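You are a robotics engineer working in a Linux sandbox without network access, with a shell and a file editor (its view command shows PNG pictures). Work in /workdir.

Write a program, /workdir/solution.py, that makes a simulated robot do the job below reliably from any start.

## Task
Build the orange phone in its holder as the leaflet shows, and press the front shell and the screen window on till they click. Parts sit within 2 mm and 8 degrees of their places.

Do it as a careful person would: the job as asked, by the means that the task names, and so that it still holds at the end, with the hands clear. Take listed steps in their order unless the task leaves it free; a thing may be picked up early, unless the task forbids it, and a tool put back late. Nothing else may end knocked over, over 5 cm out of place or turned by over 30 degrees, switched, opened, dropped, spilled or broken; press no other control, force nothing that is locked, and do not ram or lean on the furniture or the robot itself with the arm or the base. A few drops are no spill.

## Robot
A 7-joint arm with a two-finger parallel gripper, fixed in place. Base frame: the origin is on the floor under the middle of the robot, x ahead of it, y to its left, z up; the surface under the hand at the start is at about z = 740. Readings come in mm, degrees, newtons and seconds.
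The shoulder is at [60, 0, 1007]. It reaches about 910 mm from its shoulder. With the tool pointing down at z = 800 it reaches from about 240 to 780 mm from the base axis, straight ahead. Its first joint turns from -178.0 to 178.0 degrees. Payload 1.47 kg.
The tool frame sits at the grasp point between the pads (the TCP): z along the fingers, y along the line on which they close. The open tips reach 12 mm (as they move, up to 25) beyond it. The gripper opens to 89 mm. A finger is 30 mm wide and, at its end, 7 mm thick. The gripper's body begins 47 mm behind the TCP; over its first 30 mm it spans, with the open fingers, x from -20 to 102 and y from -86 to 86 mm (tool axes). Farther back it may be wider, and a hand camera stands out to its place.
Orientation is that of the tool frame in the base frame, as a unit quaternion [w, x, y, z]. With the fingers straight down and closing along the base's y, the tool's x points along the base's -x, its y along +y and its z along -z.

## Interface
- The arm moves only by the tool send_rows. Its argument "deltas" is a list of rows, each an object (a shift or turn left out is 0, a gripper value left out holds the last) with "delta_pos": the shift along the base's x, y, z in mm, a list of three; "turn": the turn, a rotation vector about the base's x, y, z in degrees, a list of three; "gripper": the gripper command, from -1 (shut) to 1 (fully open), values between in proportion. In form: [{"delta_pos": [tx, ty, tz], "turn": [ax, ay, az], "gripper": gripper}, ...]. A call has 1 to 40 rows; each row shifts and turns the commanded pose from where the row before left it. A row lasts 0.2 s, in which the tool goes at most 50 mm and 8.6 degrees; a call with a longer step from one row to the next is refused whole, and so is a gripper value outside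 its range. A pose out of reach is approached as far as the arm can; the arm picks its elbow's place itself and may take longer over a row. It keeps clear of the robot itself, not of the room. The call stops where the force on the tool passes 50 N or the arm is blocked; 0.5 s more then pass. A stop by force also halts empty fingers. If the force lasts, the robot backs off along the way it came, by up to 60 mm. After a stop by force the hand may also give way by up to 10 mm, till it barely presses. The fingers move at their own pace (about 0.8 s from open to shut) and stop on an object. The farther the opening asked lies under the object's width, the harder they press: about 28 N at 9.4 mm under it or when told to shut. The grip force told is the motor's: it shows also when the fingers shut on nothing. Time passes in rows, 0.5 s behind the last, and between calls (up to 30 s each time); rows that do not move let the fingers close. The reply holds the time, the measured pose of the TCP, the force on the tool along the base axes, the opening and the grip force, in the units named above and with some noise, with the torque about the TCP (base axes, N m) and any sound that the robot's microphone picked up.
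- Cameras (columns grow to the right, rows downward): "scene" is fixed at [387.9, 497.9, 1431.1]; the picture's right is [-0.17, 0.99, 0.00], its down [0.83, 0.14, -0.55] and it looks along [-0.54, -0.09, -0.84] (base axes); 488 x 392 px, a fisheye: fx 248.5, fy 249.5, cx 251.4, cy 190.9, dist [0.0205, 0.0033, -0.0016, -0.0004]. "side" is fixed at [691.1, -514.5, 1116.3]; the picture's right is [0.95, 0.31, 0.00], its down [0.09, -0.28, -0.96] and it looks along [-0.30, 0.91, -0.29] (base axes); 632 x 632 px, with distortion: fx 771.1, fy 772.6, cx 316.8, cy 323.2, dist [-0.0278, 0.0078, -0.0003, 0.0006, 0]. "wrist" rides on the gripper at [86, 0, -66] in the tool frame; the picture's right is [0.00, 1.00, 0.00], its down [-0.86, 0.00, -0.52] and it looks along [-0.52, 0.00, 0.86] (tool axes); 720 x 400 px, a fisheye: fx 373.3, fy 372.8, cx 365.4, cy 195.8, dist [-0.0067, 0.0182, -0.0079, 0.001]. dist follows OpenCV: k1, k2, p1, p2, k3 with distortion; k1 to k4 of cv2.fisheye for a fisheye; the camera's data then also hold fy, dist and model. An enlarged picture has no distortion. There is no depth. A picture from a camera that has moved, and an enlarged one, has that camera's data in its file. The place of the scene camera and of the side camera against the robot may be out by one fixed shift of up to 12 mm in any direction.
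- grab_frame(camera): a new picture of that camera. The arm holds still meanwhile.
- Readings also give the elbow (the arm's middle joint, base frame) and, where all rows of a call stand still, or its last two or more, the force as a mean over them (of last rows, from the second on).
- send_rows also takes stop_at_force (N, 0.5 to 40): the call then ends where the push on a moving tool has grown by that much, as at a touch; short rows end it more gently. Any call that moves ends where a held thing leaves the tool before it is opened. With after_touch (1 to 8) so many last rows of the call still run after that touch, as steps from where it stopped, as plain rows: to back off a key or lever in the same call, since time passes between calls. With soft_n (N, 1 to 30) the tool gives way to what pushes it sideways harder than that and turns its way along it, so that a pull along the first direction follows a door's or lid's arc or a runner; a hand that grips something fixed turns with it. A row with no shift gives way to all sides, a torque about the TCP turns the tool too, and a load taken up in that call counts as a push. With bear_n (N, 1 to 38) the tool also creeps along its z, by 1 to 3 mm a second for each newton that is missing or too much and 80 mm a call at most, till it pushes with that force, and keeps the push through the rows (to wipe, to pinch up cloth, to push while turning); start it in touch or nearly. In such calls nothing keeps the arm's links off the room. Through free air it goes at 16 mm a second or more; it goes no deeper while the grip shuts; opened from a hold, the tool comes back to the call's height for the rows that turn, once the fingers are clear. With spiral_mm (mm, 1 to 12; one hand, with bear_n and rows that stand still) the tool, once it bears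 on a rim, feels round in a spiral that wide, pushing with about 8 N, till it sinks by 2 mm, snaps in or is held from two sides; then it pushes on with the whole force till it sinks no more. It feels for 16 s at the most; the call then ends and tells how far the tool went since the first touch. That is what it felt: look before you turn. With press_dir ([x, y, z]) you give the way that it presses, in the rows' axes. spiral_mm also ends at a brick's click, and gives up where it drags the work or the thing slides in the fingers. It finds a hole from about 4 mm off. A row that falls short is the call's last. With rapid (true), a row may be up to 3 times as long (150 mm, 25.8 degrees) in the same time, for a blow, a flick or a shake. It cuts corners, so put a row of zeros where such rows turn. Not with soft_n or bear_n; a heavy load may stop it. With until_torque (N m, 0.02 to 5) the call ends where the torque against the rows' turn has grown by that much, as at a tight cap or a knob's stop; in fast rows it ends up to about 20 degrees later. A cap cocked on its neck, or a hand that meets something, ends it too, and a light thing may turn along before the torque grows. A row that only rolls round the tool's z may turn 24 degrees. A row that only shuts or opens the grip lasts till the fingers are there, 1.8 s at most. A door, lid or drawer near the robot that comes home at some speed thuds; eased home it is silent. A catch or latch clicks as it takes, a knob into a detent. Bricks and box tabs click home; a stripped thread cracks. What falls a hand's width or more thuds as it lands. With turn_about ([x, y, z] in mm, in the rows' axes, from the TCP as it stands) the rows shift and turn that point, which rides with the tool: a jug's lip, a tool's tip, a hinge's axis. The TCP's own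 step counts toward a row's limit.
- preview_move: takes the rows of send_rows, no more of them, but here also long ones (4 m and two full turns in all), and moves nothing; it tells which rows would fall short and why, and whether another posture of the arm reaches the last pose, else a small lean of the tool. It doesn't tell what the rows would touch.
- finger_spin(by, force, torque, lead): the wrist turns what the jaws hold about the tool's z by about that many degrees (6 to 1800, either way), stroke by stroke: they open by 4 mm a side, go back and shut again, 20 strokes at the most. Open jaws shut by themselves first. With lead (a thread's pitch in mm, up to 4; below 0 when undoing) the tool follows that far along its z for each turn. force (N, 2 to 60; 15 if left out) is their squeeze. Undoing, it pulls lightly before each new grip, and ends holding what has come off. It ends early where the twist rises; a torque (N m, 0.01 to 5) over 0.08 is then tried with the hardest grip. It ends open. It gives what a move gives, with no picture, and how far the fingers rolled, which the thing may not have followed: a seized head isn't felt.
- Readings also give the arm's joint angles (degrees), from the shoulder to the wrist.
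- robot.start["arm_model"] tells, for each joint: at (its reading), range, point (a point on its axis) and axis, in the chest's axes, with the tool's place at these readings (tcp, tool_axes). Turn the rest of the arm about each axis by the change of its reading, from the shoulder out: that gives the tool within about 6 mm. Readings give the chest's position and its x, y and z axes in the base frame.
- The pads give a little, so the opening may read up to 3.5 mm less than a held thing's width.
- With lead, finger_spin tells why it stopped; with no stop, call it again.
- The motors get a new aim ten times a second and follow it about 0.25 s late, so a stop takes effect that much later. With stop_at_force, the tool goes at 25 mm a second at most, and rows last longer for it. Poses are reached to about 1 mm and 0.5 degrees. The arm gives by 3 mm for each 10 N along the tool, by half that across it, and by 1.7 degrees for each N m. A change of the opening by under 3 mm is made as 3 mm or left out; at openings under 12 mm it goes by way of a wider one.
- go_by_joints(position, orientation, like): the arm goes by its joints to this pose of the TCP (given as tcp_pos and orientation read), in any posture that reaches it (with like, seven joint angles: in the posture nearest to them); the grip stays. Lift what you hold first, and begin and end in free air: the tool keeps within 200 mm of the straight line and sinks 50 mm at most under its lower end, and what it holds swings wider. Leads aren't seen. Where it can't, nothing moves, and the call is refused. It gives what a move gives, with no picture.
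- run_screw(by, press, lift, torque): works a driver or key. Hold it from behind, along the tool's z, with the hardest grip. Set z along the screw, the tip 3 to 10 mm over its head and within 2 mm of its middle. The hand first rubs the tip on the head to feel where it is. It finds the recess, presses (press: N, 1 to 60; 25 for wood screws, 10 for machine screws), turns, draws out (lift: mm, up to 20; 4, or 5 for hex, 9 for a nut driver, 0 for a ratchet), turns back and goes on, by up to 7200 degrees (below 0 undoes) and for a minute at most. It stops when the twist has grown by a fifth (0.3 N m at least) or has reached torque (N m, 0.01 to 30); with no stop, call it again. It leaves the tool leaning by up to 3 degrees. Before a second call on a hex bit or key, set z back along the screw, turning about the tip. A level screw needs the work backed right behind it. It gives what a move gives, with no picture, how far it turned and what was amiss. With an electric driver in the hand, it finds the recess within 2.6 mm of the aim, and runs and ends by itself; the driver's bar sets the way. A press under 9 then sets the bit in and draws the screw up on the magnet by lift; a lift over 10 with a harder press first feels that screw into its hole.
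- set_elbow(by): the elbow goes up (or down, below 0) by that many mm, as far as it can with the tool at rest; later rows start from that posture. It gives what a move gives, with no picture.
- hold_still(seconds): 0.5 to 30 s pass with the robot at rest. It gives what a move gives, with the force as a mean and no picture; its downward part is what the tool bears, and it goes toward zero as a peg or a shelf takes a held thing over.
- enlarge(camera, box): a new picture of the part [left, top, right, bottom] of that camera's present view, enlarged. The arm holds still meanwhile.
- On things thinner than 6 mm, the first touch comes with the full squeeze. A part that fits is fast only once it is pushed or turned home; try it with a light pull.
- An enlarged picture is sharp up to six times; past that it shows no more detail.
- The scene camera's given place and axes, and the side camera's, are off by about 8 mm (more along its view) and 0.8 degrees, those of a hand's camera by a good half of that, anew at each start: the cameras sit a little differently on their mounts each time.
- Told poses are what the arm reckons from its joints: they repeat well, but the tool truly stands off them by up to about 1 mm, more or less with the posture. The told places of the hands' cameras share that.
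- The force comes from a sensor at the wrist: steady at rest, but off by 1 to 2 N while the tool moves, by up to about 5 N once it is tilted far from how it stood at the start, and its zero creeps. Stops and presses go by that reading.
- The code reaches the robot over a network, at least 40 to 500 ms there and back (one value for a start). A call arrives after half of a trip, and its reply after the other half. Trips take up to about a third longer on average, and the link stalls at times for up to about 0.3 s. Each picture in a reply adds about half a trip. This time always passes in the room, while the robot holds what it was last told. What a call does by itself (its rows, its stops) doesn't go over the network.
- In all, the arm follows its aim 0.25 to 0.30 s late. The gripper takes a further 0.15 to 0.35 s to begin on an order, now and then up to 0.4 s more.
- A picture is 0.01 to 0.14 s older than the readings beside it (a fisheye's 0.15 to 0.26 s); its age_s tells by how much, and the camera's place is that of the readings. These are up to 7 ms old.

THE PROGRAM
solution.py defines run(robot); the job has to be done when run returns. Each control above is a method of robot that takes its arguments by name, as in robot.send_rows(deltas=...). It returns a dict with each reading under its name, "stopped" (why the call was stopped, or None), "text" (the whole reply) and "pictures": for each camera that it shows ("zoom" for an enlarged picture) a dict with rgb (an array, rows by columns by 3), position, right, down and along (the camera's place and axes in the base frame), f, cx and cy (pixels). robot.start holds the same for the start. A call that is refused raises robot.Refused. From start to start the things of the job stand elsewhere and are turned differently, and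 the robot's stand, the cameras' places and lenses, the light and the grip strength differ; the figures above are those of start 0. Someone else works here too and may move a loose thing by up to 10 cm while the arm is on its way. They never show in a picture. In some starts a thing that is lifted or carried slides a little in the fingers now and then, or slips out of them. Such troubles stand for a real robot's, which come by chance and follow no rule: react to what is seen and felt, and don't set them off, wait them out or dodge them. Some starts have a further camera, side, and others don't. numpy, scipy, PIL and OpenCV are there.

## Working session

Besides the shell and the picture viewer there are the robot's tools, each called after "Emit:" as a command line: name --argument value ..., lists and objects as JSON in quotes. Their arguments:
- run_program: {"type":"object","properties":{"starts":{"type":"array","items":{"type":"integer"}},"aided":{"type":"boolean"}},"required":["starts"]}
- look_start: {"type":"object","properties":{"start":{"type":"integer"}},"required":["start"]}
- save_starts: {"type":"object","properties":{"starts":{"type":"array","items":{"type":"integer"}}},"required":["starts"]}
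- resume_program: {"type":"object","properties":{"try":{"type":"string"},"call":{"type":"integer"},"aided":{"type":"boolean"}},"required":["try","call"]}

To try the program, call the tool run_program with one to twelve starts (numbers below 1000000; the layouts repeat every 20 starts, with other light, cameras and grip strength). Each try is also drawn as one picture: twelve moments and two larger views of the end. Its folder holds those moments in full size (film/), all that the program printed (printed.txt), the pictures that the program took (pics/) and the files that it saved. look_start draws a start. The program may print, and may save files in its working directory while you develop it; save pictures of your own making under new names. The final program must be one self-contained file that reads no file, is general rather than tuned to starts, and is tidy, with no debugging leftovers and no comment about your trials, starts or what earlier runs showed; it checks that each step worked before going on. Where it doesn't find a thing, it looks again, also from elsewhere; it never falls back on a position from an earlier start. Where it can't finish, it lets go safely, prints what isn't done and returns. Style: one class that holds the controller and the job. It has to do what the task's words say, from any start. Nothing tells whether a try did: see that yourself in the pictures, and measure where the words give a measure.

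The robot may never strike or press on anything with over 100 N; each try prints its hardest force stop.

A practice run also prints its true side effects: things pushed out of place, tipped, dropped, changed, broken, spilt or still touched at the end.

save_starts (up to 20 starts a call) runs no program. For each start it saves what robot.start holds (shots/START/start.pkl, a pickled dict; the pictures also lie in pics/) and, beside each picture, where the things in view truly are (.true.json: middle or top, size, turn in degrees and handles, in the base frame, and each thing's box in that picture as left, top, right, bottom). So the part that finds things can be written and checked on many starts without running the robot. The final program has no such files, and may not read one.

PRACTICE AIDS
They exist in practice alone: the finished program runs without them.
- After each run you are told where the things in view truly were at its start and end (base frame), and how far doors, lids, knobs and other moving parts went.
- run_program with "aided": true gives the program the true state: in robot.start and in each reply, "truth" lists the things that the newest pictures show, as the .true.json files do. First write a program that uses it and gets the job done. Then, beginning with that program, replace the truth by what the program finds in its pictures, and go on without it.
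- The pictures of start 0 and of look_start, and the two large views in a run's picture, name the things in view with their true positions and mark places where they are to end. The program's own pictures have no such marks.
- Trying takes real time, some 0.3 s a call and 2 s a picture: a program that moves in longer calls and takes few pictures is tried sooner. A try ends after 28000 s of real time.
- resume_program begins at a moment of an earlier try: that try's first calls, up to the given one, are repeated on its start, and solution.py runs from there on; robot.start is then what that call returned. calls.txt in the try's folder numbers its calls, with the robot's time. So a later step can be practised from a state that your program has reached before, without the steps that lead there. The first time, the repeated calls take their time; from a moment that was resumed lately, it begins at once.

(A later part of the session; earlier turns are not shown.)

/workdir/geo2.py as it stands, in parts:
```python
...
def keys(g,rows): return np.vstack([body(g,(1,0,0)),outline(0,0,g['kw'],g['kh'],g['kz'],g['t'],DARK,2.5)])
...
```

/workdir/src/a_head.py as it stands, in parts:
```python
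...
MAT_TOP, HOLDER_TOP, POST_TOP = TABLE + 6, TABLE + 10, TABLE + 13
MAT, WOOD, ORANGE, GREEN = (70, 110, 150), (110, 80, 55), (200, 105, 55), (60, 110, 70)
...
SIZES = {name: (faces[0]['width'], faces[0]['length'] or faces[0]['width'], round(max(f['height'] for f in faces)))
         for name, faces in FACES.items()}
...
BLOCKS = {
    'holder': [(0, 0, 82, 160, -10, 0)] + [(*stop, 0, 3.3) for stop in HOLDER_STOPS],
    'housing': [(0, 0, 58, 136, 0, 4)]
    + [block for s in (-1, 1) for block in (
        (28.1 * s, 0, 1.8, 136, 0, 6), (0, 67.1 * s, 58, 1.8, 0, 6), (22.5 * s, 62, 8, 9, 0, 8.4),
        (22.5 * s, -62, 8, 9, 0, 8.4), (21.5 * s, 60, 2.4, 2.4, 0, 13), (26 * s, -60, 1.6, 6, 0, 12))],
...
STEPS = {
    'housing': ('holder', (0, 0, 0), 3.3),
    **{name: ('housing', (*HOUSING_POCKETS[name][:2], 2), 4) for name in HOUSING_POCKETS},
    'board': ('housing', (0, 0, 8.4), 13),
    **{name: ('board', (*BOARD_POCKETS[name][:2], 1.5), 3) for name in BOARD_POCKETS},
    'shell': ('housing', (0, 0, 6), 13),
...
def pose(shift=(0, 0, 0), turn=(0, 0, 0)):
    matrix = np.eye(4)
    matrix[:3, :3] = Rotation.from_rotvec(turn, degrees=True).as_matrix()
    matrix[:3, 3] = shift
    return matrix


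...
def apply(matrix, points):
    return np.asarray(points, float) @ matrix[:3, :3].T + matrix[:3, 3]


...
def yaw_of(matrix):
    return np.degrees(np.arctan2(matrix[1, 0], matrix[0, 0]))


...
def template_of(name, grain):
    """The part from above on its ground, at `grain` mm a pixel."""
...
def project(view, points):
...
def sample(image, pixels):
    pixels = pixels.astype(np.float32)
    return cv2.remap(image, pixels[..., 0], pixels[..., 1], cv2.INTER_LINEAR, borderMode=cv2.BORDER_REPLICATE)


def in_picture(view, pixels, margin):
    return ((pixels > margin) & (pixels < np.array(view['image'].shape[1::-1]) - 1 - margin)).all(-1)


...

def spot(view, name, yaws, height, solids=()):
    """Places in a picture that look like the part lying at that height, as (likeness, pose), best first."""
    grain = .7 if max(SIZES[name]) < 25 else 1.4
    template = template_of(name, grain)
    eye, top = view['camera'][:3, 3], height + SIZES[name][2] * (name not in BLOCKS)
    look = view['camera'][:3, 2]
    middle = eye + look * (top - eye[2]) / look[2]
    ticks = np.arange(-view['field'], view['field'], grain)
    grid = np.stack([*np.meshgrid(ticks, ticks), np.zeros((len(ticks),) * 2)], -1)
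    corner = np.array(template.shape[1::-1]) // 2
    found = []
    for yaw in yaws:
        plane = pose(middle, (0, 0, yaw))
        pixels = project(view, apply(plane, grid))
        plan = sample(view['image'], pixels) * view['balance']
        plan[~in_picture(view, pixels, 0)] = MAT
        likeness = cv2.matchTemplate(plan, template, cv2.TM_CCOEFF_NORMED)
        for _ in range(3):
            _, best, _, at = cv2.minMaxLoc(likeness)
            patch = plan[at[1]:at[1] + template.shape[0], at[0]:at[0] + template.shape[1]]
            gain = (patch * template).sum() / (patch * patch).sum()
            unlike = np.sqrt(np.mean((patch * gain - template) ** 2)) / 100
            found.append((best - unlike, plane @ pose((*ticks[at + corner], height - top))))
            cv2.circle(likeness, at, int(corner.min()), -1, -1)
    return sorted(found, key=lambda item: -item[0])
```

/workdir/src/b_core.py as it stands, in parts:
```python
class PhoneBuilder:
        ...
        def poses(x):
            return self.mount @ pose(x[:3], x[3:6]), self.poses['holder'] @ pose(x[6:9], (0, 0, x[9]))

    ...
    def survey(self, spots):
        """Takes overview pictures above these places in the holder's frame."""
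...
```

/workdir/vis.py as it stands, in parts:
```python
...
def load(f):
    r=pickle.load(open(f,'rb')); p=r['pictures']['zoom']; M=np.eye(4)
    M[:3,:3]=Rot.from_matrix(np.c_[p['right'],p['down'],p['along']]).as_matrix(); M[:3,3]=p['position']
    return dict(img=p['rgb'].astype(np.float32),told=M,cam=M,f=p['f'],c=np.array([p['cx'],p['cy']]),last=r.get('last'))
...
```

```bash
cd /workdir; cat src/c_job.py; cat src/z_dev.py; cat src/mk.sh; cat src/t_spot.py
```

```text
    def locate(self, name):
        """Where a loose part lies, by the overview pictures."""
        yaw = yaw_of(self.poses['holder'])
        height = MAT_TOP if name in ('housing', 'shell') else POST_TOP
        turns = range(-45, 46, 5) if name in ('housing', 'shell') else (-5, 0, 5)
        found = [item for view in self.overviews for item in spot(view, name, [yaw + t for t in turns], height)]
        found = [item for item in found if all(np.linalg.norm(item[1][:2, 3] - place) > 10 for place in self.emptied)]
        return max(found, key=lambda item: item[0])[1]

    def seat(self, name):
        base, place, _ = STEPS[name]
        return self.poses[base] @ pose(place)

    def assembly(self, without=None):
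        return [(self.poses[name], blocks_of(name)) for name in ['holder'] + self.fitted if name != without]

    def grip(self, name, where):
        """The tool's pose against the part, and the part's width between the fingers."""
        yaw, leans, low = GRIPS[name]
        width, top = SIZES[name][yaw != 0], FACES[name][0]['height']
        for lean in leans:
            # The middle of the patch that the pads press on should lie at the middle of the part.
            back = min(15, (top - low) / np.tan(np.radians(lean)) / 2.6) if lean else 0
            back = back if FACES[name][0]['length'] else 1.2
            grip = self.tip_at(apply(pose(turn=(0, 0, yaw)), (0, -back, low)), yaw, lean, width - 1)
            if all(self.posture(place @ grip) is not None for place in (where, self.seat(name))):
                return grip, width
        return None, width

    def lower(self, goal, tolerance=.3):
        """Comes down slowly to a pose, again if the arm lands too high or too low."""
        aim = goal
        for _ in range(4):
            self.move((shifted(aim, (0, 0, 2)), 4), (aim, .5), settle=1)
            miss = self.tool()[2, 3] - goal[2, 3]
            if abs(miss) < tolerance:
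                break
            aim = shifted(aim, (0, 0, -.6 * miss))

    def pick(self, name):
        where = self.locate(name)
        grip, width = self.grip(name, where)
        small = min(SIZES[name][:2]) < 30
        self.travel(shifted(where @ grip, (0, 0, 22)), opening=max(width + 8, 30))
        view = self.photo(self.corners(name, where))
        slack = (5, 5, .01, .01, .01, 8) if small else (5, 5, 3, 1, 1, 5)
        where, found = fit(view, name, where, slack, self.fingers(view), 5, (-4, -2, 0, 2, 4))
        where = level(where)
        if not FACES[name][0]['length']:
            where = pose(where[:3, 3], (0, 0, yaw_of(self.poses['holder'])))
        if small:
            height = SIZES[name][2]
            lean = np.degrees(np.arcsin(grip[2, 0]))
            self.move((where @ self.tip_at((0, 0, height + 2.5), GRIPS[name][0], lean, -2), 8), opening=0, settle=3)
            self.touch(6)
            top = apply(self.tool(), [(x, 0, finger_reach(-2)) for x in (-15, 15)])[:, 2].min()
            where[2, 3] = top - height
            where, found = fit(view, name, where, (5, 5, .01, .01, .01, 8 * bool(FACES[name][0]['length']) + .01),
                               self.fingers(view), 1.5)
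            self.move((shifted(where @ grip, (0, 0, 7)), 4))
        self.move(opening=max(width + 7, 15))
        self.lower(where @ grip)
        self.move(opening=max(0, width - 10))
        self.held = inverse(self.tool()) @ where
        self.emptied.append(where[:2, 3])
        self.move((shifted(self.aim, (0, 0, 3)), 1.5), (shifted(self.aim, (0, 0, CARRY_HEIGHT - where[2, 3])), 8), settle=2)
        view = self.photo(self.corners(name, self.tool() @ self.held))
        return self.see_held(name, view, 2.5)

    def see_held(self, name, view, span):
        small = min(SIZES[name][:2]) < 30
        round_part = not FACES[name][0]['length']
        slack = (3, 3, .01, .01, .01, .01 if round_part else 1) if small else (3, 3, .3, 1, 1, 1)
        where, found = fit(view, name, view['tool'] @ self.held, slack, self.fingers(view), span)
        self.held = inverse(view['tool']) @ where
        return found

    def see_base(self, name, view):
        base = STEPS[name][0]
        solids = self.fingers(view) + self.assembly(without=base)
        if self.held is not None:
            solids.append((view['tool'] @ self.held, blocks_of(name)))
        where, found = fit(view, base, self.poses[base], (2, 2, 1, .05, .05, 1), solids, 1.5)
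        self.poses[base] = where
        return found

    def insert(self, name):
        base, place, entry = STEPS[name]
        depth = entry - place[2]

        def above(height):
            return shifted(self.seat(name), (0, 0, height)) @ inverse(self.held)

        def look():
            view = self.photo(self.corners(name, self.tool() @ self.held), 22)
            self.see_held(name, view, 1.5)
            self.see_base(name, view)

        self.move((above(max(depth + 4, CARRY_HEIGHT - self.seat(name)[2, 3])), 25), (above(depth + 4), 6), settle=2)
        look()
        bias = np.zeros(3)
        for attempt in range(10):
            self.move((shifted(above(depth + 3), bias), 3), (shifted(above(depth + 1.2), bias), .5), settle=1)
            self.touch(depth + 3)
            miss = (self.tool() @ self.held)[:3, 3] - self.seat(name)[:3, 3]
            if miss[2] < max(depth - .8, 0) if depth < 4 else miss[2] < 2.2:
                return True
            look()
            miss = (self.tool() @ self.held)[:3, 3] - self.seat(name)[:3, 3]
            if name == 'window' and abs(miss[:2]).max() < .25:
                return True
            bias[:2] -= .5 * miss[:2]
            self.move((shifted(self.aim, (0, 0, 2.5)), 2.5))
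        return False

    def release(self, name):
        width = SIZES[name][GRIPS[name][0] != 0]
        self.move(opening=max(width + 4, 13))
        self.held = None
        self.move((shifted(self.aim, (0, 0, 4)), 2), (shifted(self.aim, (0, 0, 24)), 10), settle=2)
        view = self.photo(self.corners(name, self.seat(name)), 22)
        self.poses[name] = self.seat(name)
        self.fitted.append(name)
        self.see_base(name, view)
        small = min(SIZES[name][:2]) < 30
        slack = (3, 3, .01, .01, .01, 5 * bool(FACES[name][0]['length']) + .01) if small else (3, 3, 2, 2, 2, 2)
        self.poses[name], found = fit(view, name, self.seat(name), slack, self.fingers(view) + [
            (where, blocks) for where, blocks in self.assembly(without=name)], 2)
        return found

    def press(self, name):
        opening, y, height = (45, 0, 11.05) if name == 'shell' else (26, 0, 1)
        self.travel(self.poses[name] @ self.tip_at((0, y, height + 4), 0, 0, opening), opening=opening)
        self.sounds = ''
        self.touch(8)
        for force in (10, 10, 10, 10):
            self.move((shifted(self.aim, (0, 0, -10)), .7), stop_at_force=force)
            if 'click' in self.sounds:
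                break
        self.move((shifted(self.tool(), (0, 0, 25)), 10))

    def build(self):
        self.find_holder()
        self.calibrate()
        self.survey([(-165, -100), (-165, 20), (165, 20), (165, -100)])
        self.finish()

    def finish(self):
        for name in STEPS:
            if name not in self.fitted:
                self.pick(name)
                self.insert(name)
                self.release(name)
                if name in ('shell', 'window'):
                    self.press(name)


import pickle,os,sys,time
np.set_printoptions(precision=2,suppress=True,linewidth=200)
_fit=fit; _n=[0]; _B=[None]
def rel(M):
    b=_B[0]; H=b.poses.get('holder'); D=M if H is None else inverse(H)@M
    return '%s %s'%(D[:3,3],turn_of(D))
def fit(view,name,guess,slack,solids=(),span=0.,yaws=(0,)):
    M,f=_fit(view,name,guess,slack,solids,span,yaws); _n[0]+=1; D=inverse(guess)@M
    print('   fit#%d %s f=%.2f d=%s %s at %s'%(_n[0],name,f,D[:3,3],turn_of(D),rel(M)))
    if 'id' not in view:
        view['id']=_n[0]; np.save('img%04d.npy'%_n[0],view['image'].astype(np.uint8))
    pickle.dump(dict(view={k:v for k,v in view.items() if k!='image'},name=name,guess=guess,slack=slack,solids=solids,span=span,yaws=yaws,M=M,f=f),open('fit%04d.pkl'%_n[0],'wb'))
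    return M,f
class Spy:
    def __init__(s,r): s.r=r; s.Refused=r.Refused; s.start=r.start; s.n=0
    def __getattr__(s,k):
        def f(**kw):
            try: r=getattr(s.r,k)(**kw)
            except s.r.Refused as e: print('   REFUSED',k,e); raise
            s.n+=1
            if 'tcp_pos' in r:
                known={'stopped','text','clock','tcp_pos','orientation','contact_force','torque','opening','grip_force','joint angles','elbow','pictures','chest position','chest axes','truth'}
                ex={a:b for a,b in r.items() if a not in known and not a.startswith('mean')}
                print('      %d %s t=%.1f p=%s F=%s o=%s j=%s %s %s'%(s.n,k[:4],r['clock'],r['tcp_pos'],r['contact_force'],r['opening'],np.round(r['joint angles']).astype(int).tolist() if k!='send_rows' or len(kw['deltas'])>8 and 'stop_at_force' not in kw else '',r['stopped'] or '',ex or ''))
            if r.get('truth') and _B[0].fitted and k=='enlarge' and os.environ.get('TR'): print(r['truth'])
            return r
        return f
def wrap(b,k):
    o=getattr(b,k)
    def f(*a,**kw):
        if k in('pick','press','insert','release'): print('%s %s'%(k.upper(),a[0]))
        if k=='pick': save(b,a[0])
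        r=o(*a,**kw)
        if k=='touch':
            extra=''
            if b.held is not None and b.cur in STEPS:
                D=inverse(b.seat(b.cur))@b.tool()@b.held; extra='part-seat %s %s'%(D[:3,3],turn_of(D))
            print('   touch',r,extra)
        elif k=='release': D=inverse(b.seat(a[0]))@b.poses[a[0]]; print('=> %s off %s %s f=%.2f t=%.0f'%(a[0],D[:3,3],turn_of(D),r,b.reply['clock']))
        elif k=='grip': b.cur=a[0]; print('   lean',None if r[0] is None else round(np.degrees(np.arcsin(r[0][2,0]))))
        elif k in('calibrate',): X=inverse(b.mount)@b.hand_eye; print('CAL',r,X[:3,3],turn_of(X),b.poses['holder'][:3,3])
        elif k in('insert','find_holder'): print('  ',k,r)
        return r
    setattr(b,k,f)
def save(b,name):
    d={k:v for k,v in b.__dict__.items() if k!='robot' and not callable(v) and k not in('overviews','reply')}
    if not os.path.exists('overviews.pkl'): pickle.dump(([{**v,'image':v['image'].astype(np.uint8)} for v in b.overviews],b.robot.start['arm_model']),open('overviews.pkl','wb'))
    pickle.dump(d,open('state_%d.pkl'%b.robot.n,'wb')); print('   state',b.robot.n)
def run(robot):
    spy=Spy(robot)
    if RESUME:
        d=pickle.load(open('/workdir/runs/%s/state_%d.pkl'%RESUME,'rb')); ov,am=pickle.load(open('/workdir/runs/%s/overviews.pkl'%RESUME[0],'rb'))
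        spy.start={**robot.start,'arm_model':am,'pictures':{'wrist':d['lens']},'chest position':[0,0,1007]}; spy.n=RESUME[1]
    b=_B[0]=PhoneBuilder(spy); b.cur=None
    if RESUME: b.__dict__.update(d); b.overviews=[{**v,'image':v['image'].astype(np.float32)} for v in ov]
    for k in('pick','press','insert','release','touch','grip','calibrate','find_holder'): wrap(b,k)
    b.finish() if RESUME else b.build()
#!/bin/bash
cd /workdir/src; { cat a_head.py b_core.py c_job.py z_dev.py; echo "RESUME=${1:-None}"; echo "$2"; } > ../solution.py; python -m py_compile ../solution.py
exec(open('a_head.py').read()+open('b_core.py').read()+open('c_job.py').read())
import pickle,time,types
np.set_printoptions(precision=1,suppress=True,linewidth=200)
s=pickle.load(open('../shots/3/start.pkl','rb')); b=PhoneBuilder(types.SimpleNamespace(start=s))
b.overviews,b.poses,_=pickle.load(open('../runs/011_start3/survey.pkl','rb'))
for v in b.overviews:
    v['image']=v['image'].astype(np.float32); c=v['image'][::4,::4].reshape(-1,3); m=c[c[:,2]>1.5*c[:,0]+10]; v['balance']=(MAT/np.median(m,0)).astype(np.float32)
for n in STEPS:
    t=time.time(); yaw=yaw_of(b.poses['holder']); h=MAT_TOP if n in('housing','shell') else POST_TOP
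    c=sorted([i for v in b.overviews for i in spot(v,n,[yaw],h)],key=lambda i:-i[0]); o=[i for i in c if np.linalg.norm(i[1][:2,3]-c[0][1][:2,3])>10][0]
    b.poses[n]=b.seat(n); g,w=b.grip(n,c[0][1])
    print('%-20s %.2f'%(n,c[0][0]),c[0][1][:3,3],'next %.2f'%o[0],o[1][:2,3],round(time.time()-t,1),None if g is None else round(np.degrees(np.arcsin(g[2,0]))))
cv2.imwrite('../v/a.png',np.hstack([cv2.resize(v['image'][:,:,::-1],None,fx=.55,fy=.55,interpolation=cv2.INTER_AREA) for v in b.overviews]))
```

```bash
cd /workdir; head -c 5000 runs/013_start6/printed.txt; echo; cat src/z_touch.py; cd src; python t_spot.py
```

```text
free [440.1, -185.2, 778.0] tip 753.87 [0.1, -0.2, -0.1] None 13.5
 up [440.1, -185.3, 778.1] tip 753.97 [0.2, -0.1, -0.1] None 14.8
  F1 s0.5 [439.9, -185.5, 775.4] tip 751.27 [0.1, 0.3, 0.3] stopped in row 8: the force on the tool changed by as much as was asked; the commanded pose now lies on the row's line, as far along as the tool got 17.1
  F1 s0.5 [439.9, -185.5, 775.4] tip 751.27 [0.3, 0.2, 0.3] stopped in row 3: the force on the tool changed by as much as was asked; the commanded pose now lies on the row's line, as far along as the tool got 18.3
  rest [440.0, -185.5, 775.4] tip 751.27 [0.5, 0.3, 0.4] None 19.6
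 up [439.6, -185.7, 777.9] tip 753.77 [-0.1, 0.5, -0.2] None 20.9
  F2 s0.5 [439.9, -185.7, 775.5] tip 751.37 [-0.3, 0.2, 0.2] stopped in row 8: the force on the tool changed by as much as was asked; the commanded pose now lies on the row's line, as far along as the tool got 23.1
  F2 s0.5 [440.0, -185.7, 775.5] tip 751.37 [-0.4, 0.5, 0.2] stopped in row 3: the force on the tool changed by as much as was asked; the commanded pose now lies on the row's line, as far along as the tool got 24.4
  rest [440.0, -185.7, 775.5] tip 751.37 [0.0, 0.1, 0.0] None 25.7
 up [439.7, -185.8, 777.7] tip 753.51 [0.5, 0.4, 0.6] None 27.0
  F3 s0.5 [439.8, -186.0, 775.6] tip 751.41 [0.2, 0.4, 0.4] stopped in row 8: the force on the tool changed by as much as was asked; the commanded pose now lies on the row's line, as far along as the tool got 29.3
  F3 s0.5 [439.8, -185.9, 775.6] tip 751.41 [0.2, 0.3, 0.4] stopped in row 3: the force on the tool changed by as much as was asked; the commanded pose now lies on the row's line, as far along as the tool got 30.6
  rest [439.9, -185.9, 775.6] tip 751.41 [0.3, 0.1, 0.3] None 31.9
 up [440.0, -185.5, 777.7] tip 753.57 [-0.2, 0.1, 0.1] None 33.2
  F2 s1 [440.1, -185.8, 775.6] tip 751.47 [0.2, 0.6, 0.5] stopped in row 5: the force on the tool changed by as much as was asked; the commanded pose now lies on the row's line, as far along as the tool got 34.9
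  F2 s1 [440.2, -185.8, 775.6] tip 751.47 [0.2, 0.6, 0.3] stopped in row 3: the force on the tool changed by as much as was asked; the commanded pose now lies on the row's line, as far along as the tool got 36.1
  rest [440.2, -185.8, 775.6] tip 751.47 [0.0, 0.7, 0.5] None 37.4
 up [440.5, -185.7, 777.5] tip 753.37 [0.1, 0.3, -0.1] None 38.7
  F3 s1 [440.4, -185.7, 775.4] tip 751.27 [0.4, 0.2, 0.7] stopped in row 5: the force on the tool changed by as much as was asked; the commanded pose now lies on the row's line, as far along as the tool got 40.3
  F3 s1 [440.3, -185.6, 775.4] tip 751.27 [0.4, 0.2, 0.4] stopped in row 2: the force on the tool changed by as much as was asked; the commanded pose now lies on the row's line, as far along as the tool got 41.4
  rest [440.4, -185.7, 775.4] tip 751.27 [0.5, 0.2, 0.2] None 42.8
 up [439.5, -185.6, 778.2] tip 754.07 [0.0, 0.0, 0.0] None 44.0
  F5 s0.5 [439.6, -185.2, 775.5] tip 751.37 [-0.1, 0.2, 0.6] stopped in row 8: the force on the tool changed by as much as was asked; the commanded pose now lies on the row's line, as far along as the tool got 46.3
  F5 s0.5 [439.6, -185.2, 775.5] tip 751.37 [-0.3, 0.1, 0.5] stopped in row 5: the force on the tool changed by as much as was asked; the commanded pose now lies on the row's line, as far along as the tool got 48.0
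  rest [439.7, -185.3, 775.5] tip 751.37 [0.0, 0.0, 0.3] None 49.4
clock: 49.4
tcp_pos: [439.7, -185.3, 775.5]
orientation: [0.002, 1.0, 0.0, 0.0]
contact_force: [0.0, 0.0, 0.3]
mean force: [-0.1, 0.27, 0.28]
torque: [0.0, -0.01, 0.01]
opening: 0.0
grip_force: 22.6
joint angles: [51.3, 51.4, -78.3, 133.4, 65.6, 56.9, -70.8]
elbow: [248.1, 152.0, 1181.9]
joints allow a turn about the tool's z of: [250.0, -140.0]
chest position: [0.0, -0.1, 1006.9]
chest axes: [[1.0, 0.0, 0.0], [0.0, 1.0, 0.0], [0.0, 0.0, 1.0]]
plain 1.2 under [440.5, -186.0, 775.4] tip 751.21 [-2.2, 2.5, 7.6] None 54.1
bear 2 [440.4, -185.7, 775.6] tip 751.35 [-0.9, 0.9, 2.7] None 60.8
up [440.2, -185.5, 776.7] tip 752.54 [0.1, 0.4, -0.4] None 62.1
free [442.9, -185.6, 781.2] tip 752.97 [0.0, -0.2, -1.5] None 65.3
 up [442.9, -185.5, 781.2] tip 752.97 [0.0, -0.3, -1.4] None 66.7
  F1 s0.5 [442.6, -186.1, 779.6] tip 751.37 [-0.2, -0.3, -1.6] stopped in row 6: the force on the tool changed by as much as was asked; the commanded pose now lies on the row's line, as far along as the tool got 68.5
  F1 s0.5 [442.5, -186.2, 779.6] tip 751.37 [-0.1, -0.2, -1.4] stopped in row 3: the force on the tool changed by as much as was asked; the commanded pose now lies on the row's line, as far along as the tool got 69.7
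  rest [442.6, -186.2, 779.6] tip 751.37 [-0.1, -0.4, -1.7] None 71.0
 up [443.9, -185.7, 781.7] tip 753.49 [0.1, -0.4, -1.7] None 72.3
  F2 s0.5 [443.9, -185.5, 779.6] tip 751.40 [-0.4, -0.4, -1.6] stopped in row 8: the force on the tool changed by as much as was asked; the commanded pose now lies on the row's line, as far along as the tool got 74.6


np.set_printoptions(precision=2,suppress=True,linewidth=170)
def run(robot):
    b=PhoneBuilder(robot); b.find_holder(); H=b.poses['holder']
    b.swing(b.viewpoint(apply(H,(0,-40,0)),yaw_of(H),20,330))
    def show(t): r=b.reply; print(t,r['tcp_pos'],'tip %.2f'%apply(b.tool(),[(x,0,finger_reach(-2)) for x in(-15,15)])[:,2].min(),r['contact_force'],r['stopped'],r['clock'])
    for lean in (0,25):
        g=H@b.tip_at((0,-20,4),0,lean,-2); b.travel(g,opening=0); show('free')
        for force,step in ((1,.5),(2,.5),(3,.5),(2,1),(3,1),(5,.5)):
            b.move((g,3),settle=2); show(' up')
            for k in range(2):
                b.move((shifted(b.aim,(0,0,-7)),step),stop_at_force=force); show('  F%g s%g'%(force,step))
            b.move(settle=3); show('  rest')
        print(b.reply['text'])
        b.move((g,3),settle=2); b.move((shifted(g,(0,0,-5.2)),.5),settle=2); show('plain 1.2 under')
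        b.move((g,3),settle=2); b.move((shifted(g,(0,0,-2.5)),.5),settle=2); b.move(settle=12,bear_n=2); show('bear 2'); b.aim=b.tool()
        b.move((g,3),settle=2); show('up')
housing              0.51 [519.4 483.7 746. ] next -0.12 [843.6 115.1] 0.5 10
cell                 0.41 [510.5 337.3 753. ] next 0.38 [896.9 309.2] 0.3 20
motor                0.53 [676.4 200.4 753. ] next 0.36 [811.7 181.5] 0.9 25
ringer               0.52 [813.2 253.3 753. ] next 0.16 [388.8 515.5] 0.7 25
earphone connector   0.56 [755.7 110.8 753. ] next 0.14 [717.6 157.8] 0.7 30
camera               0.67 [717.6 157.8 753. ] next 0.45 [604.1 131.1] 1.2 25
left diode           0.66 [680.8 123.2 753. ] next 0.63 [640.4 166.8] 1.0 25
right diode          0.66 [680.8 123.2 753. ] next 0.63 [640.4 166.8] 0.9 25
mouthpiece           0.51 [604.1 131.1 753. ] next 0.23 [717.1 157.3] 0.9 25
charging connector   0.54 [721.   78.1 753. ] next 0.22 [639.4 167.7] 1.1 25
aerial               0.56 [733.3 222.2 753. ] next 0.34 [606.7  92.5] 0.3 25
board                0.51 [831.5 182.5 753. ] next -0.03 [541.2 154.9] 0.4 25
earpiece             0.55 [645.1  88.  753. ] next 0.38 [802.1 240.9] 0.7 25
screen               0.46 [430.3 393.8 753. ] next 0.29 [716.4 371.8] 0.2 0
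number pad           0.16 [562.4 -27.3 753. ] next 0.12 [376.8 338.3] 0.2 0
call keys            0.32 [534.3 381.7 753. ] next 0.25 [546.1 369.9] 0.2 0
shell                0.38 [586.7 418.3 746. ] next 0.07 [521.3 313.4] 0.2 10
window               0.57 [496.6 328.3 753. ] next 0.33 [892.9 299.3] 0.2 0[ WARN:0@12.325] global loadsave.cpp:1063 imwrite_ Unsupported depth image for selected encoder is fallbacked to CV_8U.
```

View /workdir/start0/pics/000_wrist.png

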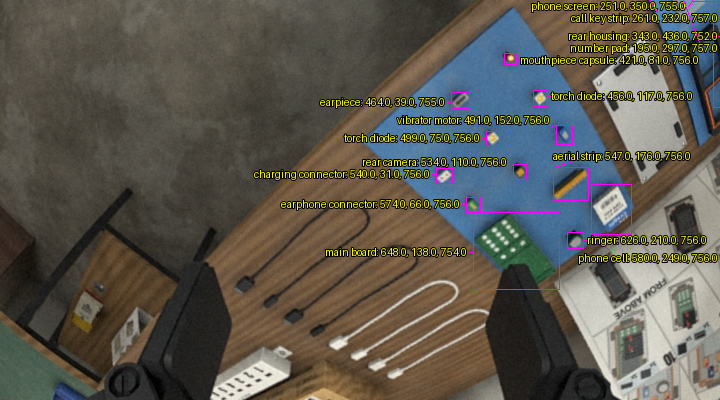

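View /workdir/v/a.png

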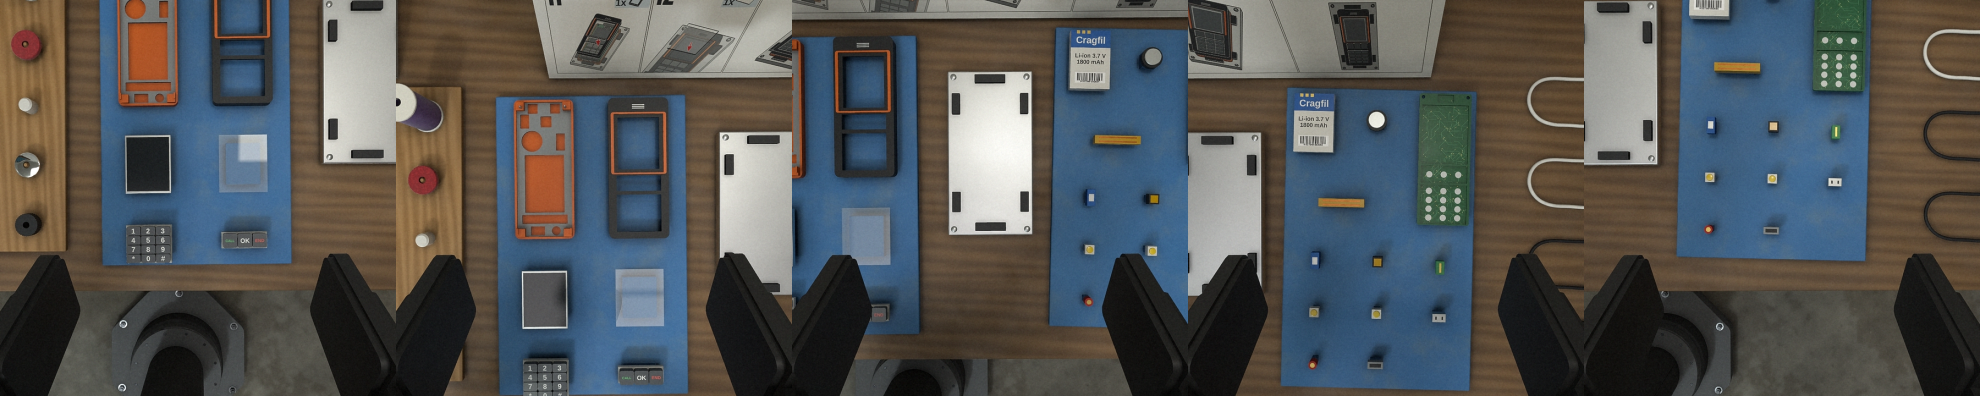

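```bash
cd /workdir/src; python - <<'E'
s=open('a_head.py').read()
i=s.index('def spot(')
s=s[:i]+'''def tints(image):
    """Two hues and a faint brightness, all zero on the mat, so that shadows and gloss count little."""
    def raw(colours):
        red, green, blue = np.moveaxis(np.float32(colours), -1, 0)
        total = red + green + blue
        return np.stack([(red - blue) / (total + 30), (green - (red + blue) / 2) / (total + 30), .1 * np.log(total + 30)], -1)

    return raw(image) - raw(MAT)


def spot(view, name, yaws, height):
    """Places in a picture that look like the part lying at that height, as (likeness, pose), best first."""
    grain = .7 if max(SIZES[name]) < 25 else 1.4
    template = template_of(name, grain)
    eye, top = view['camera'][:3, 3], height + SIZES[name][2] * (name not in BLOCKS)
    look = view['camera'][:3, 2]
    middle = eye + look * (top - eye[2]) / look[2]
    ticks = np.arange(-view['field'], view['field'], grain)
    grid = np.stack([*np.meshgrid(ticks, ticks), np.zeros((len(ticks),) * 2)], -1)
    corner = np.array(template.shape[1::-1]) // 2
    found = []
    for yaw in yaws:
        plane = pose(middle, (0, 0, yaw))
        pixels = project(view, apply(plane, grid))
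        plan = sample(view['image'], pixels) * view['balance']
        plan[~in_picture(view, pixels, 0)] = MAT
        likeness = cv2.matchTemplate(plan, template, cv2.TM_CCOEFF_NORMED)
        if name != 'holder':
            unlike = cv2.matchTemplate(tints(plan), tints(template), cv2.TM_SQDIFF) / np.square(tints(template)).sum()
            likeness = W * likeness + (1 - W) * (1 - unlike)
        for _ in range(3):
            _, best, _, at = cv2.minMaxLoc(likeness)
            found.append((best, plane @ pose((*ticks[at + corner], height - top))))
            cv2.circle(likeness, at, int(corner.min()), -1, -1)
    return sorted(found, key=lambda item: -item[0])
'''
open('a_head.py','w').write(s)
E
cat > t_spot.py <<'E'
exec(open('a_head.py').read()+open('b_core.py').read()+open('c_job.py').read())
import pickle,time,types,json,glob,sys
W=float(sys.argv[1]) if len(sys.argv)>1 else .4
np.set_printoptions(precision=1,suppress=True,linewidth=200)
TN={'housing':'rear housing','cell':'phone cell','motor':'vibrator motor','camera':'rear camera','left diode':'torch diode','right diode':'torch diode','mouthpiece':'mouthpiece capsule','aerial':'aerial strip','board':'main board','screen':'phone screen','call keys':'call key strip'}
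res={}
for r,N in [('011',3)]+[('012',k) for k in (2,4,6,8,10,14)]:
    d=pickle.load(open('../runs/%s_start%d/survey.pkl'%(r,N),'rb')); ov,poses=d[:2]
    T={}
    for f in glob.glob('../shots/%d/pics/*.true.json'%N):
        for t in json.load(open(f))['things']: T.setdefault(t['name'],set()).add(tuple(t['centre'][:2]))
    for v in ov:
        v['image']=v['image'].astype(np.float32); c=v['image'][::4,::4].reshape(-1,3); m=c[c[:,2]>1.5*c[:,0]+10]; v['balance']=(MAT/np.median(m,0)).astype(np.float32)
    for n in STEPS:
        if n=='right diode': continue
        yaw=yaw_of(poses['holder']); h=MAT_TOP if n in('housing','shell') else POST_TOP
        c=sorted([i for v in ov for i in spot(v,n,[yaw+t for t in (range(-30,31,5) if n=='shell' else [0])],h)],key=lambda i:-i[0])
        tt=[np.array(p) for p in T.get(TN.get(n,n),[])] or [c[0][1][:2,3]]
        good=[i for i in c if min(np.linalg.norm(i[1][:2,3]-p) for p in tt)<5]; bad=[i for i in c if min(np.linalg.norm(i[1][:2,3]-p) for p in tt)>12]
        res.setdefault(n,[]).append('%5.2f/%5.2f%s'%(good[0][0] if good else -9,bad[0][0],' ' if TN.get(n,n) in T else '?'))
for n in res: print('%-19s'%n,*res[n])
E
python t_spot.py 0.4 & python t_spot.py 0 > /tmp/o0; wait; cat /tmp/o0
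```

```text
housing              0.87/ 0.58   0.60/ 0.59   0.83/ 0.59   0.80/ 0.61   0.90/ 0.58   0.83/ 0.57   0.88/ 0.58 
cell                 0.82/ 0.73   0.83/ 0.78   0.81/ 0.79   0.81/ 0.77   0.84/ 0.78   0.86/ 0.72   0.80/ 0.78 
motor                0.66/ 0.23   0.80/ 0.28   0.83/ 0.32   0.66/ 0.26   0.81/ 0.27   0.81/ 0.22   0.77/ 0.25 
ringer               0.92/ 0.56   0.91/ 0.52   0.93/ 0.58   0.93/ 0.56   0.92/ 0.55   0.92/ 0.62   0.93/ 0.59 
earphone connector   0.87/ 0.49   0.88/ 0.50   0.87/ 0.49   0.87/ 0.49   0.88/ 0.51   0.87/ 0.51   0.87/ 0.51 
camera               0.91/ 0.77   0.93/ 0.80   0.93/ 0.78   0.91/ 0.76   0.93/ 0.82   0.93/ 0.82   0.92/ 0.79 
left diode           0.94/ 0.71   0.95/ 0.74   0.94/ 0.76   0.95/ 0.71   0.95/ 0.77   0.95/ 0.76   0.95/ 0.74 
mouthpiece           0.84/ 0.64   0.88/ 0.65   0.85/ 0.66   0.83/ 0.65   0.87/ 0.66   0.89/ 0.66   0.85/ 0.65 
charging connector   0.91/ 0.65   0.92/ 0.66   0.92/ 0.62   0.91/ 0.67   0.94/ 0.68   0.94/ 0.67   0.92/ 0.71 
aerial               0.90/ 0.76   0.90/ 0.59   0.84/ 0.74   0.93/ 0.63   0.92/ 0.69   0.93/ 0.77   0.82/ 0.61 
board                0.83/ 0.51   0.80/ 0.52   0.71/ 0.45   0.86/ 0.53   0.88/ 0.53   0.89/ 0.53   0.76/ 0.57 
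earpiece             0.88/ 0.48   0.87/ 0.51   0.83/ 0.50   0.86/ 0.49   0.85/ 0.50   0.87/ 0.51   0.86/ 0.47 
screen               0.87/ 0.69   0.80/ 0.69   0.73/ 0.70   0.72/ 0.69   0.81/ 0.69   0.87/ 0.73   0.85/ 0.70 
number pad           0.70/ 0.62  -9.00/ 0.61  -9.00/ 0.64  -9.00/ 0.62  -9.00/ 0.60   0.71/ 0.61   0.66/ 0.62 
call keys            0.69/ 0.62   0.68/ 0.59   0.65/ 0.60   0.63/ 0.59   0.68/ 0.65   0.70/ 0.60   0.68/ 0.61 
shell                0.76/ 0.35?  0.74/ 0.35?  0.72/ 0.33?  0.70/ 0.35?  0.78/ 0.35?  0.71/ 0.35?  0.51/ 0.28?
window               0.81/ 0.53?  0.78/ 0.43?  0.81/ 0.53?  0.80/ 0.51?  0.84/ 0.49?  0.81/ 0.48?  0.78/ 0.47?
housing              0.95/ 0.85  -9.00/ 0.84   0.92/ 0.85   0.90/ 0.85   0.96/ 0.84   0.92/ 0.84   0.95/ 0.85 
cell                 0.88/ 0.79   0.87/ 0.83   0.86/ 0.84   0.87/ 0.83   0.89/ 0.82   0.90/ 0.78   0.85/ 0.84 
motor                0.52/ 0.13   0.75/ 0.13   0.77/ 0.13   0.56/ 0.13   0.76/ 0.14   0.80/ 0.12   0.71/ 0.12 
ringer               0.92/ 0.67   0.93/ 0.66   0.95/ 0.66   0.95/ 0.66   0.94/ 0.69   0.93/ 0.67   0.95/ 0.67 
earphone connector   0.93/ 0.55   0.93/ 0.54   0.93/ 0.56   0.93/ 0.57   0.93/ 0.59   0.93/ 0.58   0.92/ 0.58 
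camera               0.92/ 0.90   0.93/ 0.90   0.96/ 0.91   0.94/ 0.91   0.95/ 0.90   0.95/ 0.90   0.94/ 0.90 
left diode           0.97/ 0.84   0.97/ 0.85   0.96/ 0.87   0.97/ 0.82   0.96/ 0.87   0.97/ 0.86   0.97/ 0.85 
mouthpiece           0.86/ 0.78   0.91/ 0.76   0.87/ 0.77   0.85/ 0.78   0.89/ 0.75   0.92/ 0.76   0.89/ 0.76 
charging connector   0.93/ 0.83   0.94/ 0.83   0.95/ 0.79   0.93/ 0.81   0.96/ 0.84   0.96/ 0.84   0.95/ 0.82 
aerial               0.95/ 0.83   0.94/ 0.71   0.89/ 0.82   0.97/ 0.76   0.97/ 0.77   0.97/ 0.84   0.87/ 0.74 
board                0.91/ 0.68   0.87/ 0.68   0.82/ 0.66   0.92/ 0.71   0.93/ 0.70   0.95/ 0.72   0.84/ 0.69 
earpiece             0.96/ 0.75   0.94/ 0.78   0.91/ 0.78   0.95/ 0.78   0.94/ 0.80   0.95/ 0.79   0.94/ 0.77 
screen               0.93/ 0.84   0.93/ 0.81   0.92/ 0.80   0.91/ 0.80   0.93/ 0.81   0.93/ 0.83   0.95/ 0.83 
number pad           0.93/ 0.90   0.85/ 0.88   0.83/ 0.90  -9.00/ 0.90   0.87/ 0.89   0.93/ 0.89   0.90/ 0.89 
call keys            0.94/ 0.86   0.90/ 0.86   0.91/ 0.85   0.91/ 0.85   0.92/ 0.86   0.93/ 0.87   0.93/ 0.86 
shell                0.83/ 0.42?  0.82/ 0.41?  0.79/ 0.39?  0.78/ 0.43?  0.86/ 0.43?  0.78/ 0.42?  0.57/ 0.27?
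window               0.89/ 0.74?  0.88/ 0.58?  0.89/ 0.70?  0.89/ 0.70?  0.90/ 0.69?  0.90/ 0.67?  0.89/ 0.63?
```

```bash
cd /workdir/src; python - <<'E'
import pickle,cv2,numpy as np
rows=[]
for N in (2,4,14):
    ov=pickle.load(open('../runs/012_start%d/survey.pkl'%N,'rb'))[0]
    print([v['image'].shape for v in ov])
    rows.append(np.hstack([cv2.resize(v['image'][:,:,::-1],(440,440),interpolation=cv2.INTER_AREA) for v in ov[:2]+ov[-2:]]))
cv2.imwrite('../v/a.png',np.vstack(rows))
E
cat z_collect.py
```

```text
[(720, 720, 3), (720, 720, 3), (720, 720, 3), (720, 720, 3)]
[(720, 720, 3), (720, 720, 3), (720, 720, 3), (720, 720, 3)]
[(720, 720, 3), (720, 720, 3), (720, 720, 3), (720, 720, 3)]

import pickle
np.set_printoptions(precision=2,suppress=True,linewidth=170)
def run(robot):
    b=PhoneBuilder(robot); b.find_holder(); r=b.calibrate(); X=inverse(b.mount)@b.hand_eye
    print(r,X[:3,3],turn_of(X),b.poses['holder'][:3,3],b.reply['clock'],b.reply['joint angles'])
    b.survey([(-165,-110),(-165,20),(165,20),(165,-110)])
    print(b.reply['clock'],b.reply['joint angles'])
    for v in b.overviews: v['image']=v['image'].astype(np.uint8)
    pickle.dump((b.overviews,b.poses),open('survey.pkl','wb'))
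```

View /workdir/v/a.png

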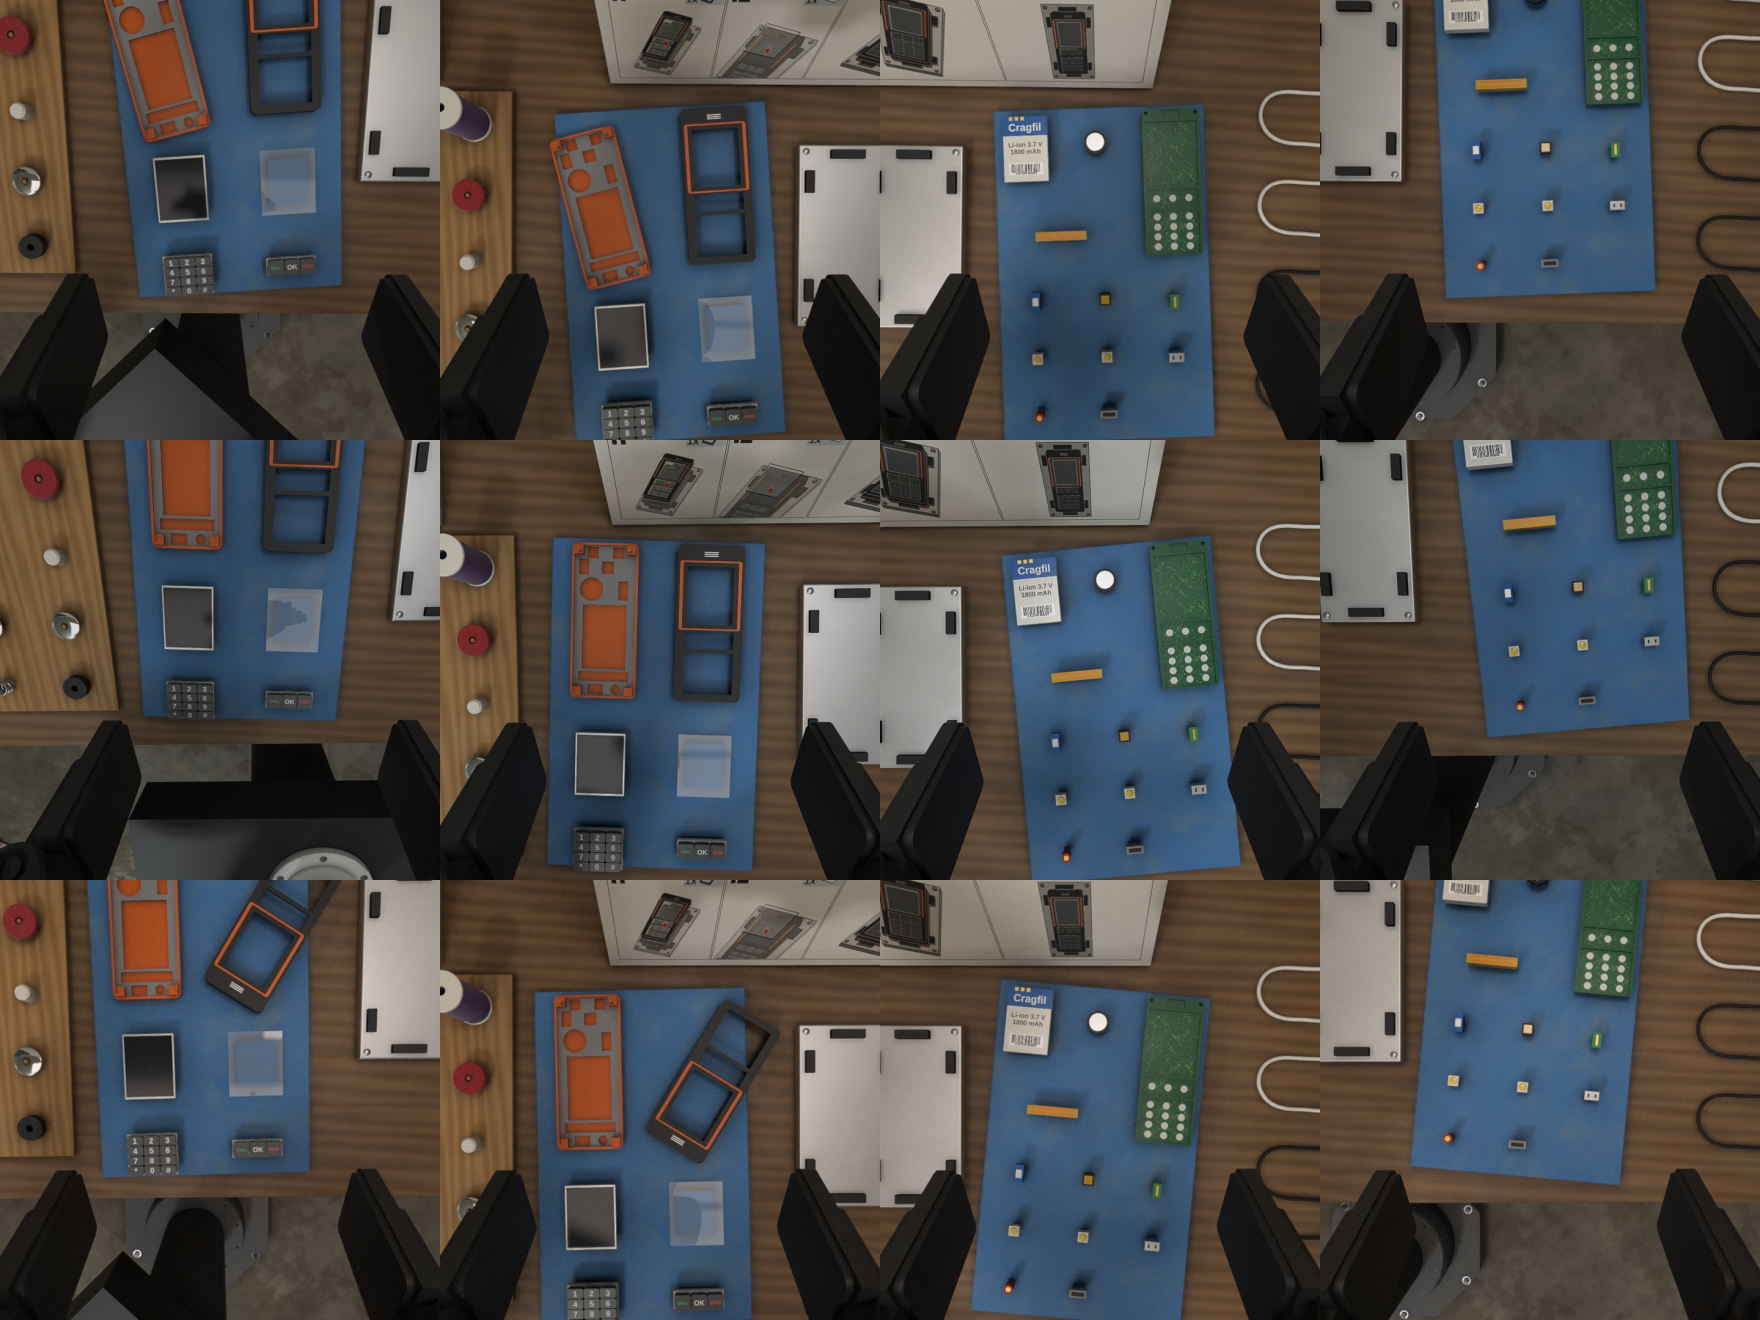

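```bash
cd /workdir; ls shots shots/14/pics; python - <<'E'
import json,glob,cv2,numpy as np
for N in range(20):
    T={}
    for f in glob.glob('shots/%d/pics/*.true.json'%N):
        for t in json.load(open(f))['things']: T[t['name']]=t
    print(N,[(k[:8],T[k]['yaw']) for k in ('rear housing','phone screen','number pad','phone cell','main board','aerial strip') if k in T])
print(T.keys())
ims=[]
for N in range(20):
    im=cv2.imread('shots/%d/pics/000_scene.png'%N); ims.append(cv2.resize(im,(488,392)))
    cv2.putText(ims[-1],str(N),(5,25),0,1,(0,255,255),2)
cv2.imwrite('v/a.png',np.vstack([np.hstack(ims[i:i+4]) for i in range(0,20,4)]))
E
```

```text
shots:
0
1
10
11
12
13
14
15
16
17
18
19
2
3
4
5
6
7
8
9

shots/14/pics:
000_scene.json
000_scene.png
000_scene.true.json
000_side.json
000_side.png
000_side.true.json
000_wrist.json
000_wrist.png
000_wrist.true.json
0 [('rear hou', -47.0), ('phone sc', -47.0), ('number p', -47.0), ('phone ce', -44.0), ('main boa', -44.0), ('aerial s', -44.0)]
1 [('rear hou', -44.0), ('phone sc', -44.0), ('number p', -44.0), ('phone ce', -47.0), ('main boa', -47.0), ('aerial s', -47.0)]
2 [('rear hou', -30.0), ('phone sc', -41.0), ('number p', -41.0), ('phone ce', -42.0), ('main boa', -42.0), ('aerial s', -42.0)]
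3 [('rear hou', -45.0), ('phone sc', -45.0), ('number p', -45.0), ('phone ce', -47.0), ('main boa', -47.0), ('aerial s', -47.0)]
4 [('rear hou', -92.0), ('phone sc', -92.0), ('number p', -92.0), ('phone ce', -85.0), ('main boa', -85.0), ('aerial s', -85.0)]
5 [('rear hou', -92.0), ('phone sc', -92.0), ('number p', -92.0), ('phone ce', -91.0), ('main boa', -91.0), ('aerial s', -91.0)]
6 [('rear hou', -88.0), ('phone sc', -88.0), ('number p', -88.0), ('phone ce', -91.0), ('main boa', -91.0), ('aerial s', -91.0)]
7 [('rear hou', -44.0), ('phone sc', -44.0), ('number p', -44.0), ('phone ce', -47.0), ('main boa', -47.0), ('aerial s', -47.0)]
8 [('rear hou', -89.0), ('phone sc', -89.0), ('number p', -89.0), ('phone ce', -90.0), ('main boa', -90.0), ('aerial s', -90.0)]
9 [('rear hou', -47.0), ('phone sc', -47.0), ('number p', -47.0), ('phone ce', -44.0), ('main boa', -44.0), ('aerial s', -44.0)]
10 [('rear hou', -47.0), ('phone sc', -47.0), ('number p', -47.0), ('phone ce', -45.0), ('main boa', -45.0), ('aerial s', -45.0)]
11 [('rear hou', -46.0), ('phone sc', -46.0), ('number p', -46.0), ('phone ce', -42.0), ('main boa', -42.0), ('aerial s', -42.0)]
12 [('rear hou', -46.0), ('phone sc', -46.0), ('number p', -46.0), ('phone ce', -47.0), ('main boa', -47.0), ('aerial s', -47.0)]
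13 [('rear hou', -43.0), ('phone sc', -43.0), ('number p', -43.0), ('phone ce', -45.0), ('main boa', -45.0), ('aerial s', -45.0)]
14 [('rear hou', -44.0), ('phone sc', -44.0), ('number p', -44.0), ('phone ce', -50.0), ('main boa', -50.0), ('aerial s', -50.0)]
15 [('rear hou', -51.0), ('phone sc', -51.0), ('number p', -51.0), ('phone ce', -46.0), ('main boa', -46.0), ('aerial s', -46.0)]
16 [('rear hou', -44.0), ('phone sc', -44.0), ('number p', -44.0), ('phone ce', -43.0), ('main boa', -43.0), ('aerial s', -43.0)]
17 [('rear hou', -45.0), ('phone sc', -45.0), ('number p', -45.0), ('phone ce', -47.0), ('main boa', -47.0), ('aerial s', -47.0)]
18 [('rear hou', -44.0), ('phone sc', -44.0), ('number p', -44.0), ('phone ce', -44.0), ('main boa', -44.0), ('aerial s', -44.0)]
19 [('rear hou', -44.0), ('phone sc', -44.0), ('number p', -44.0), ('phone ce', -45.0), ('main boa', -45.0), ('aerial s', -45.0)]
dict_keys(['rear housing', 'phone cell', 'ringer', 'vibrator motor', 'rear camera', 'torch diode', 'earphone connector', 'aerial strip', 'charging connector', 'mouthpiece capsule', 'main board', 'phone screen', 'earpiece', 'call key strip', 'number pad'])
```

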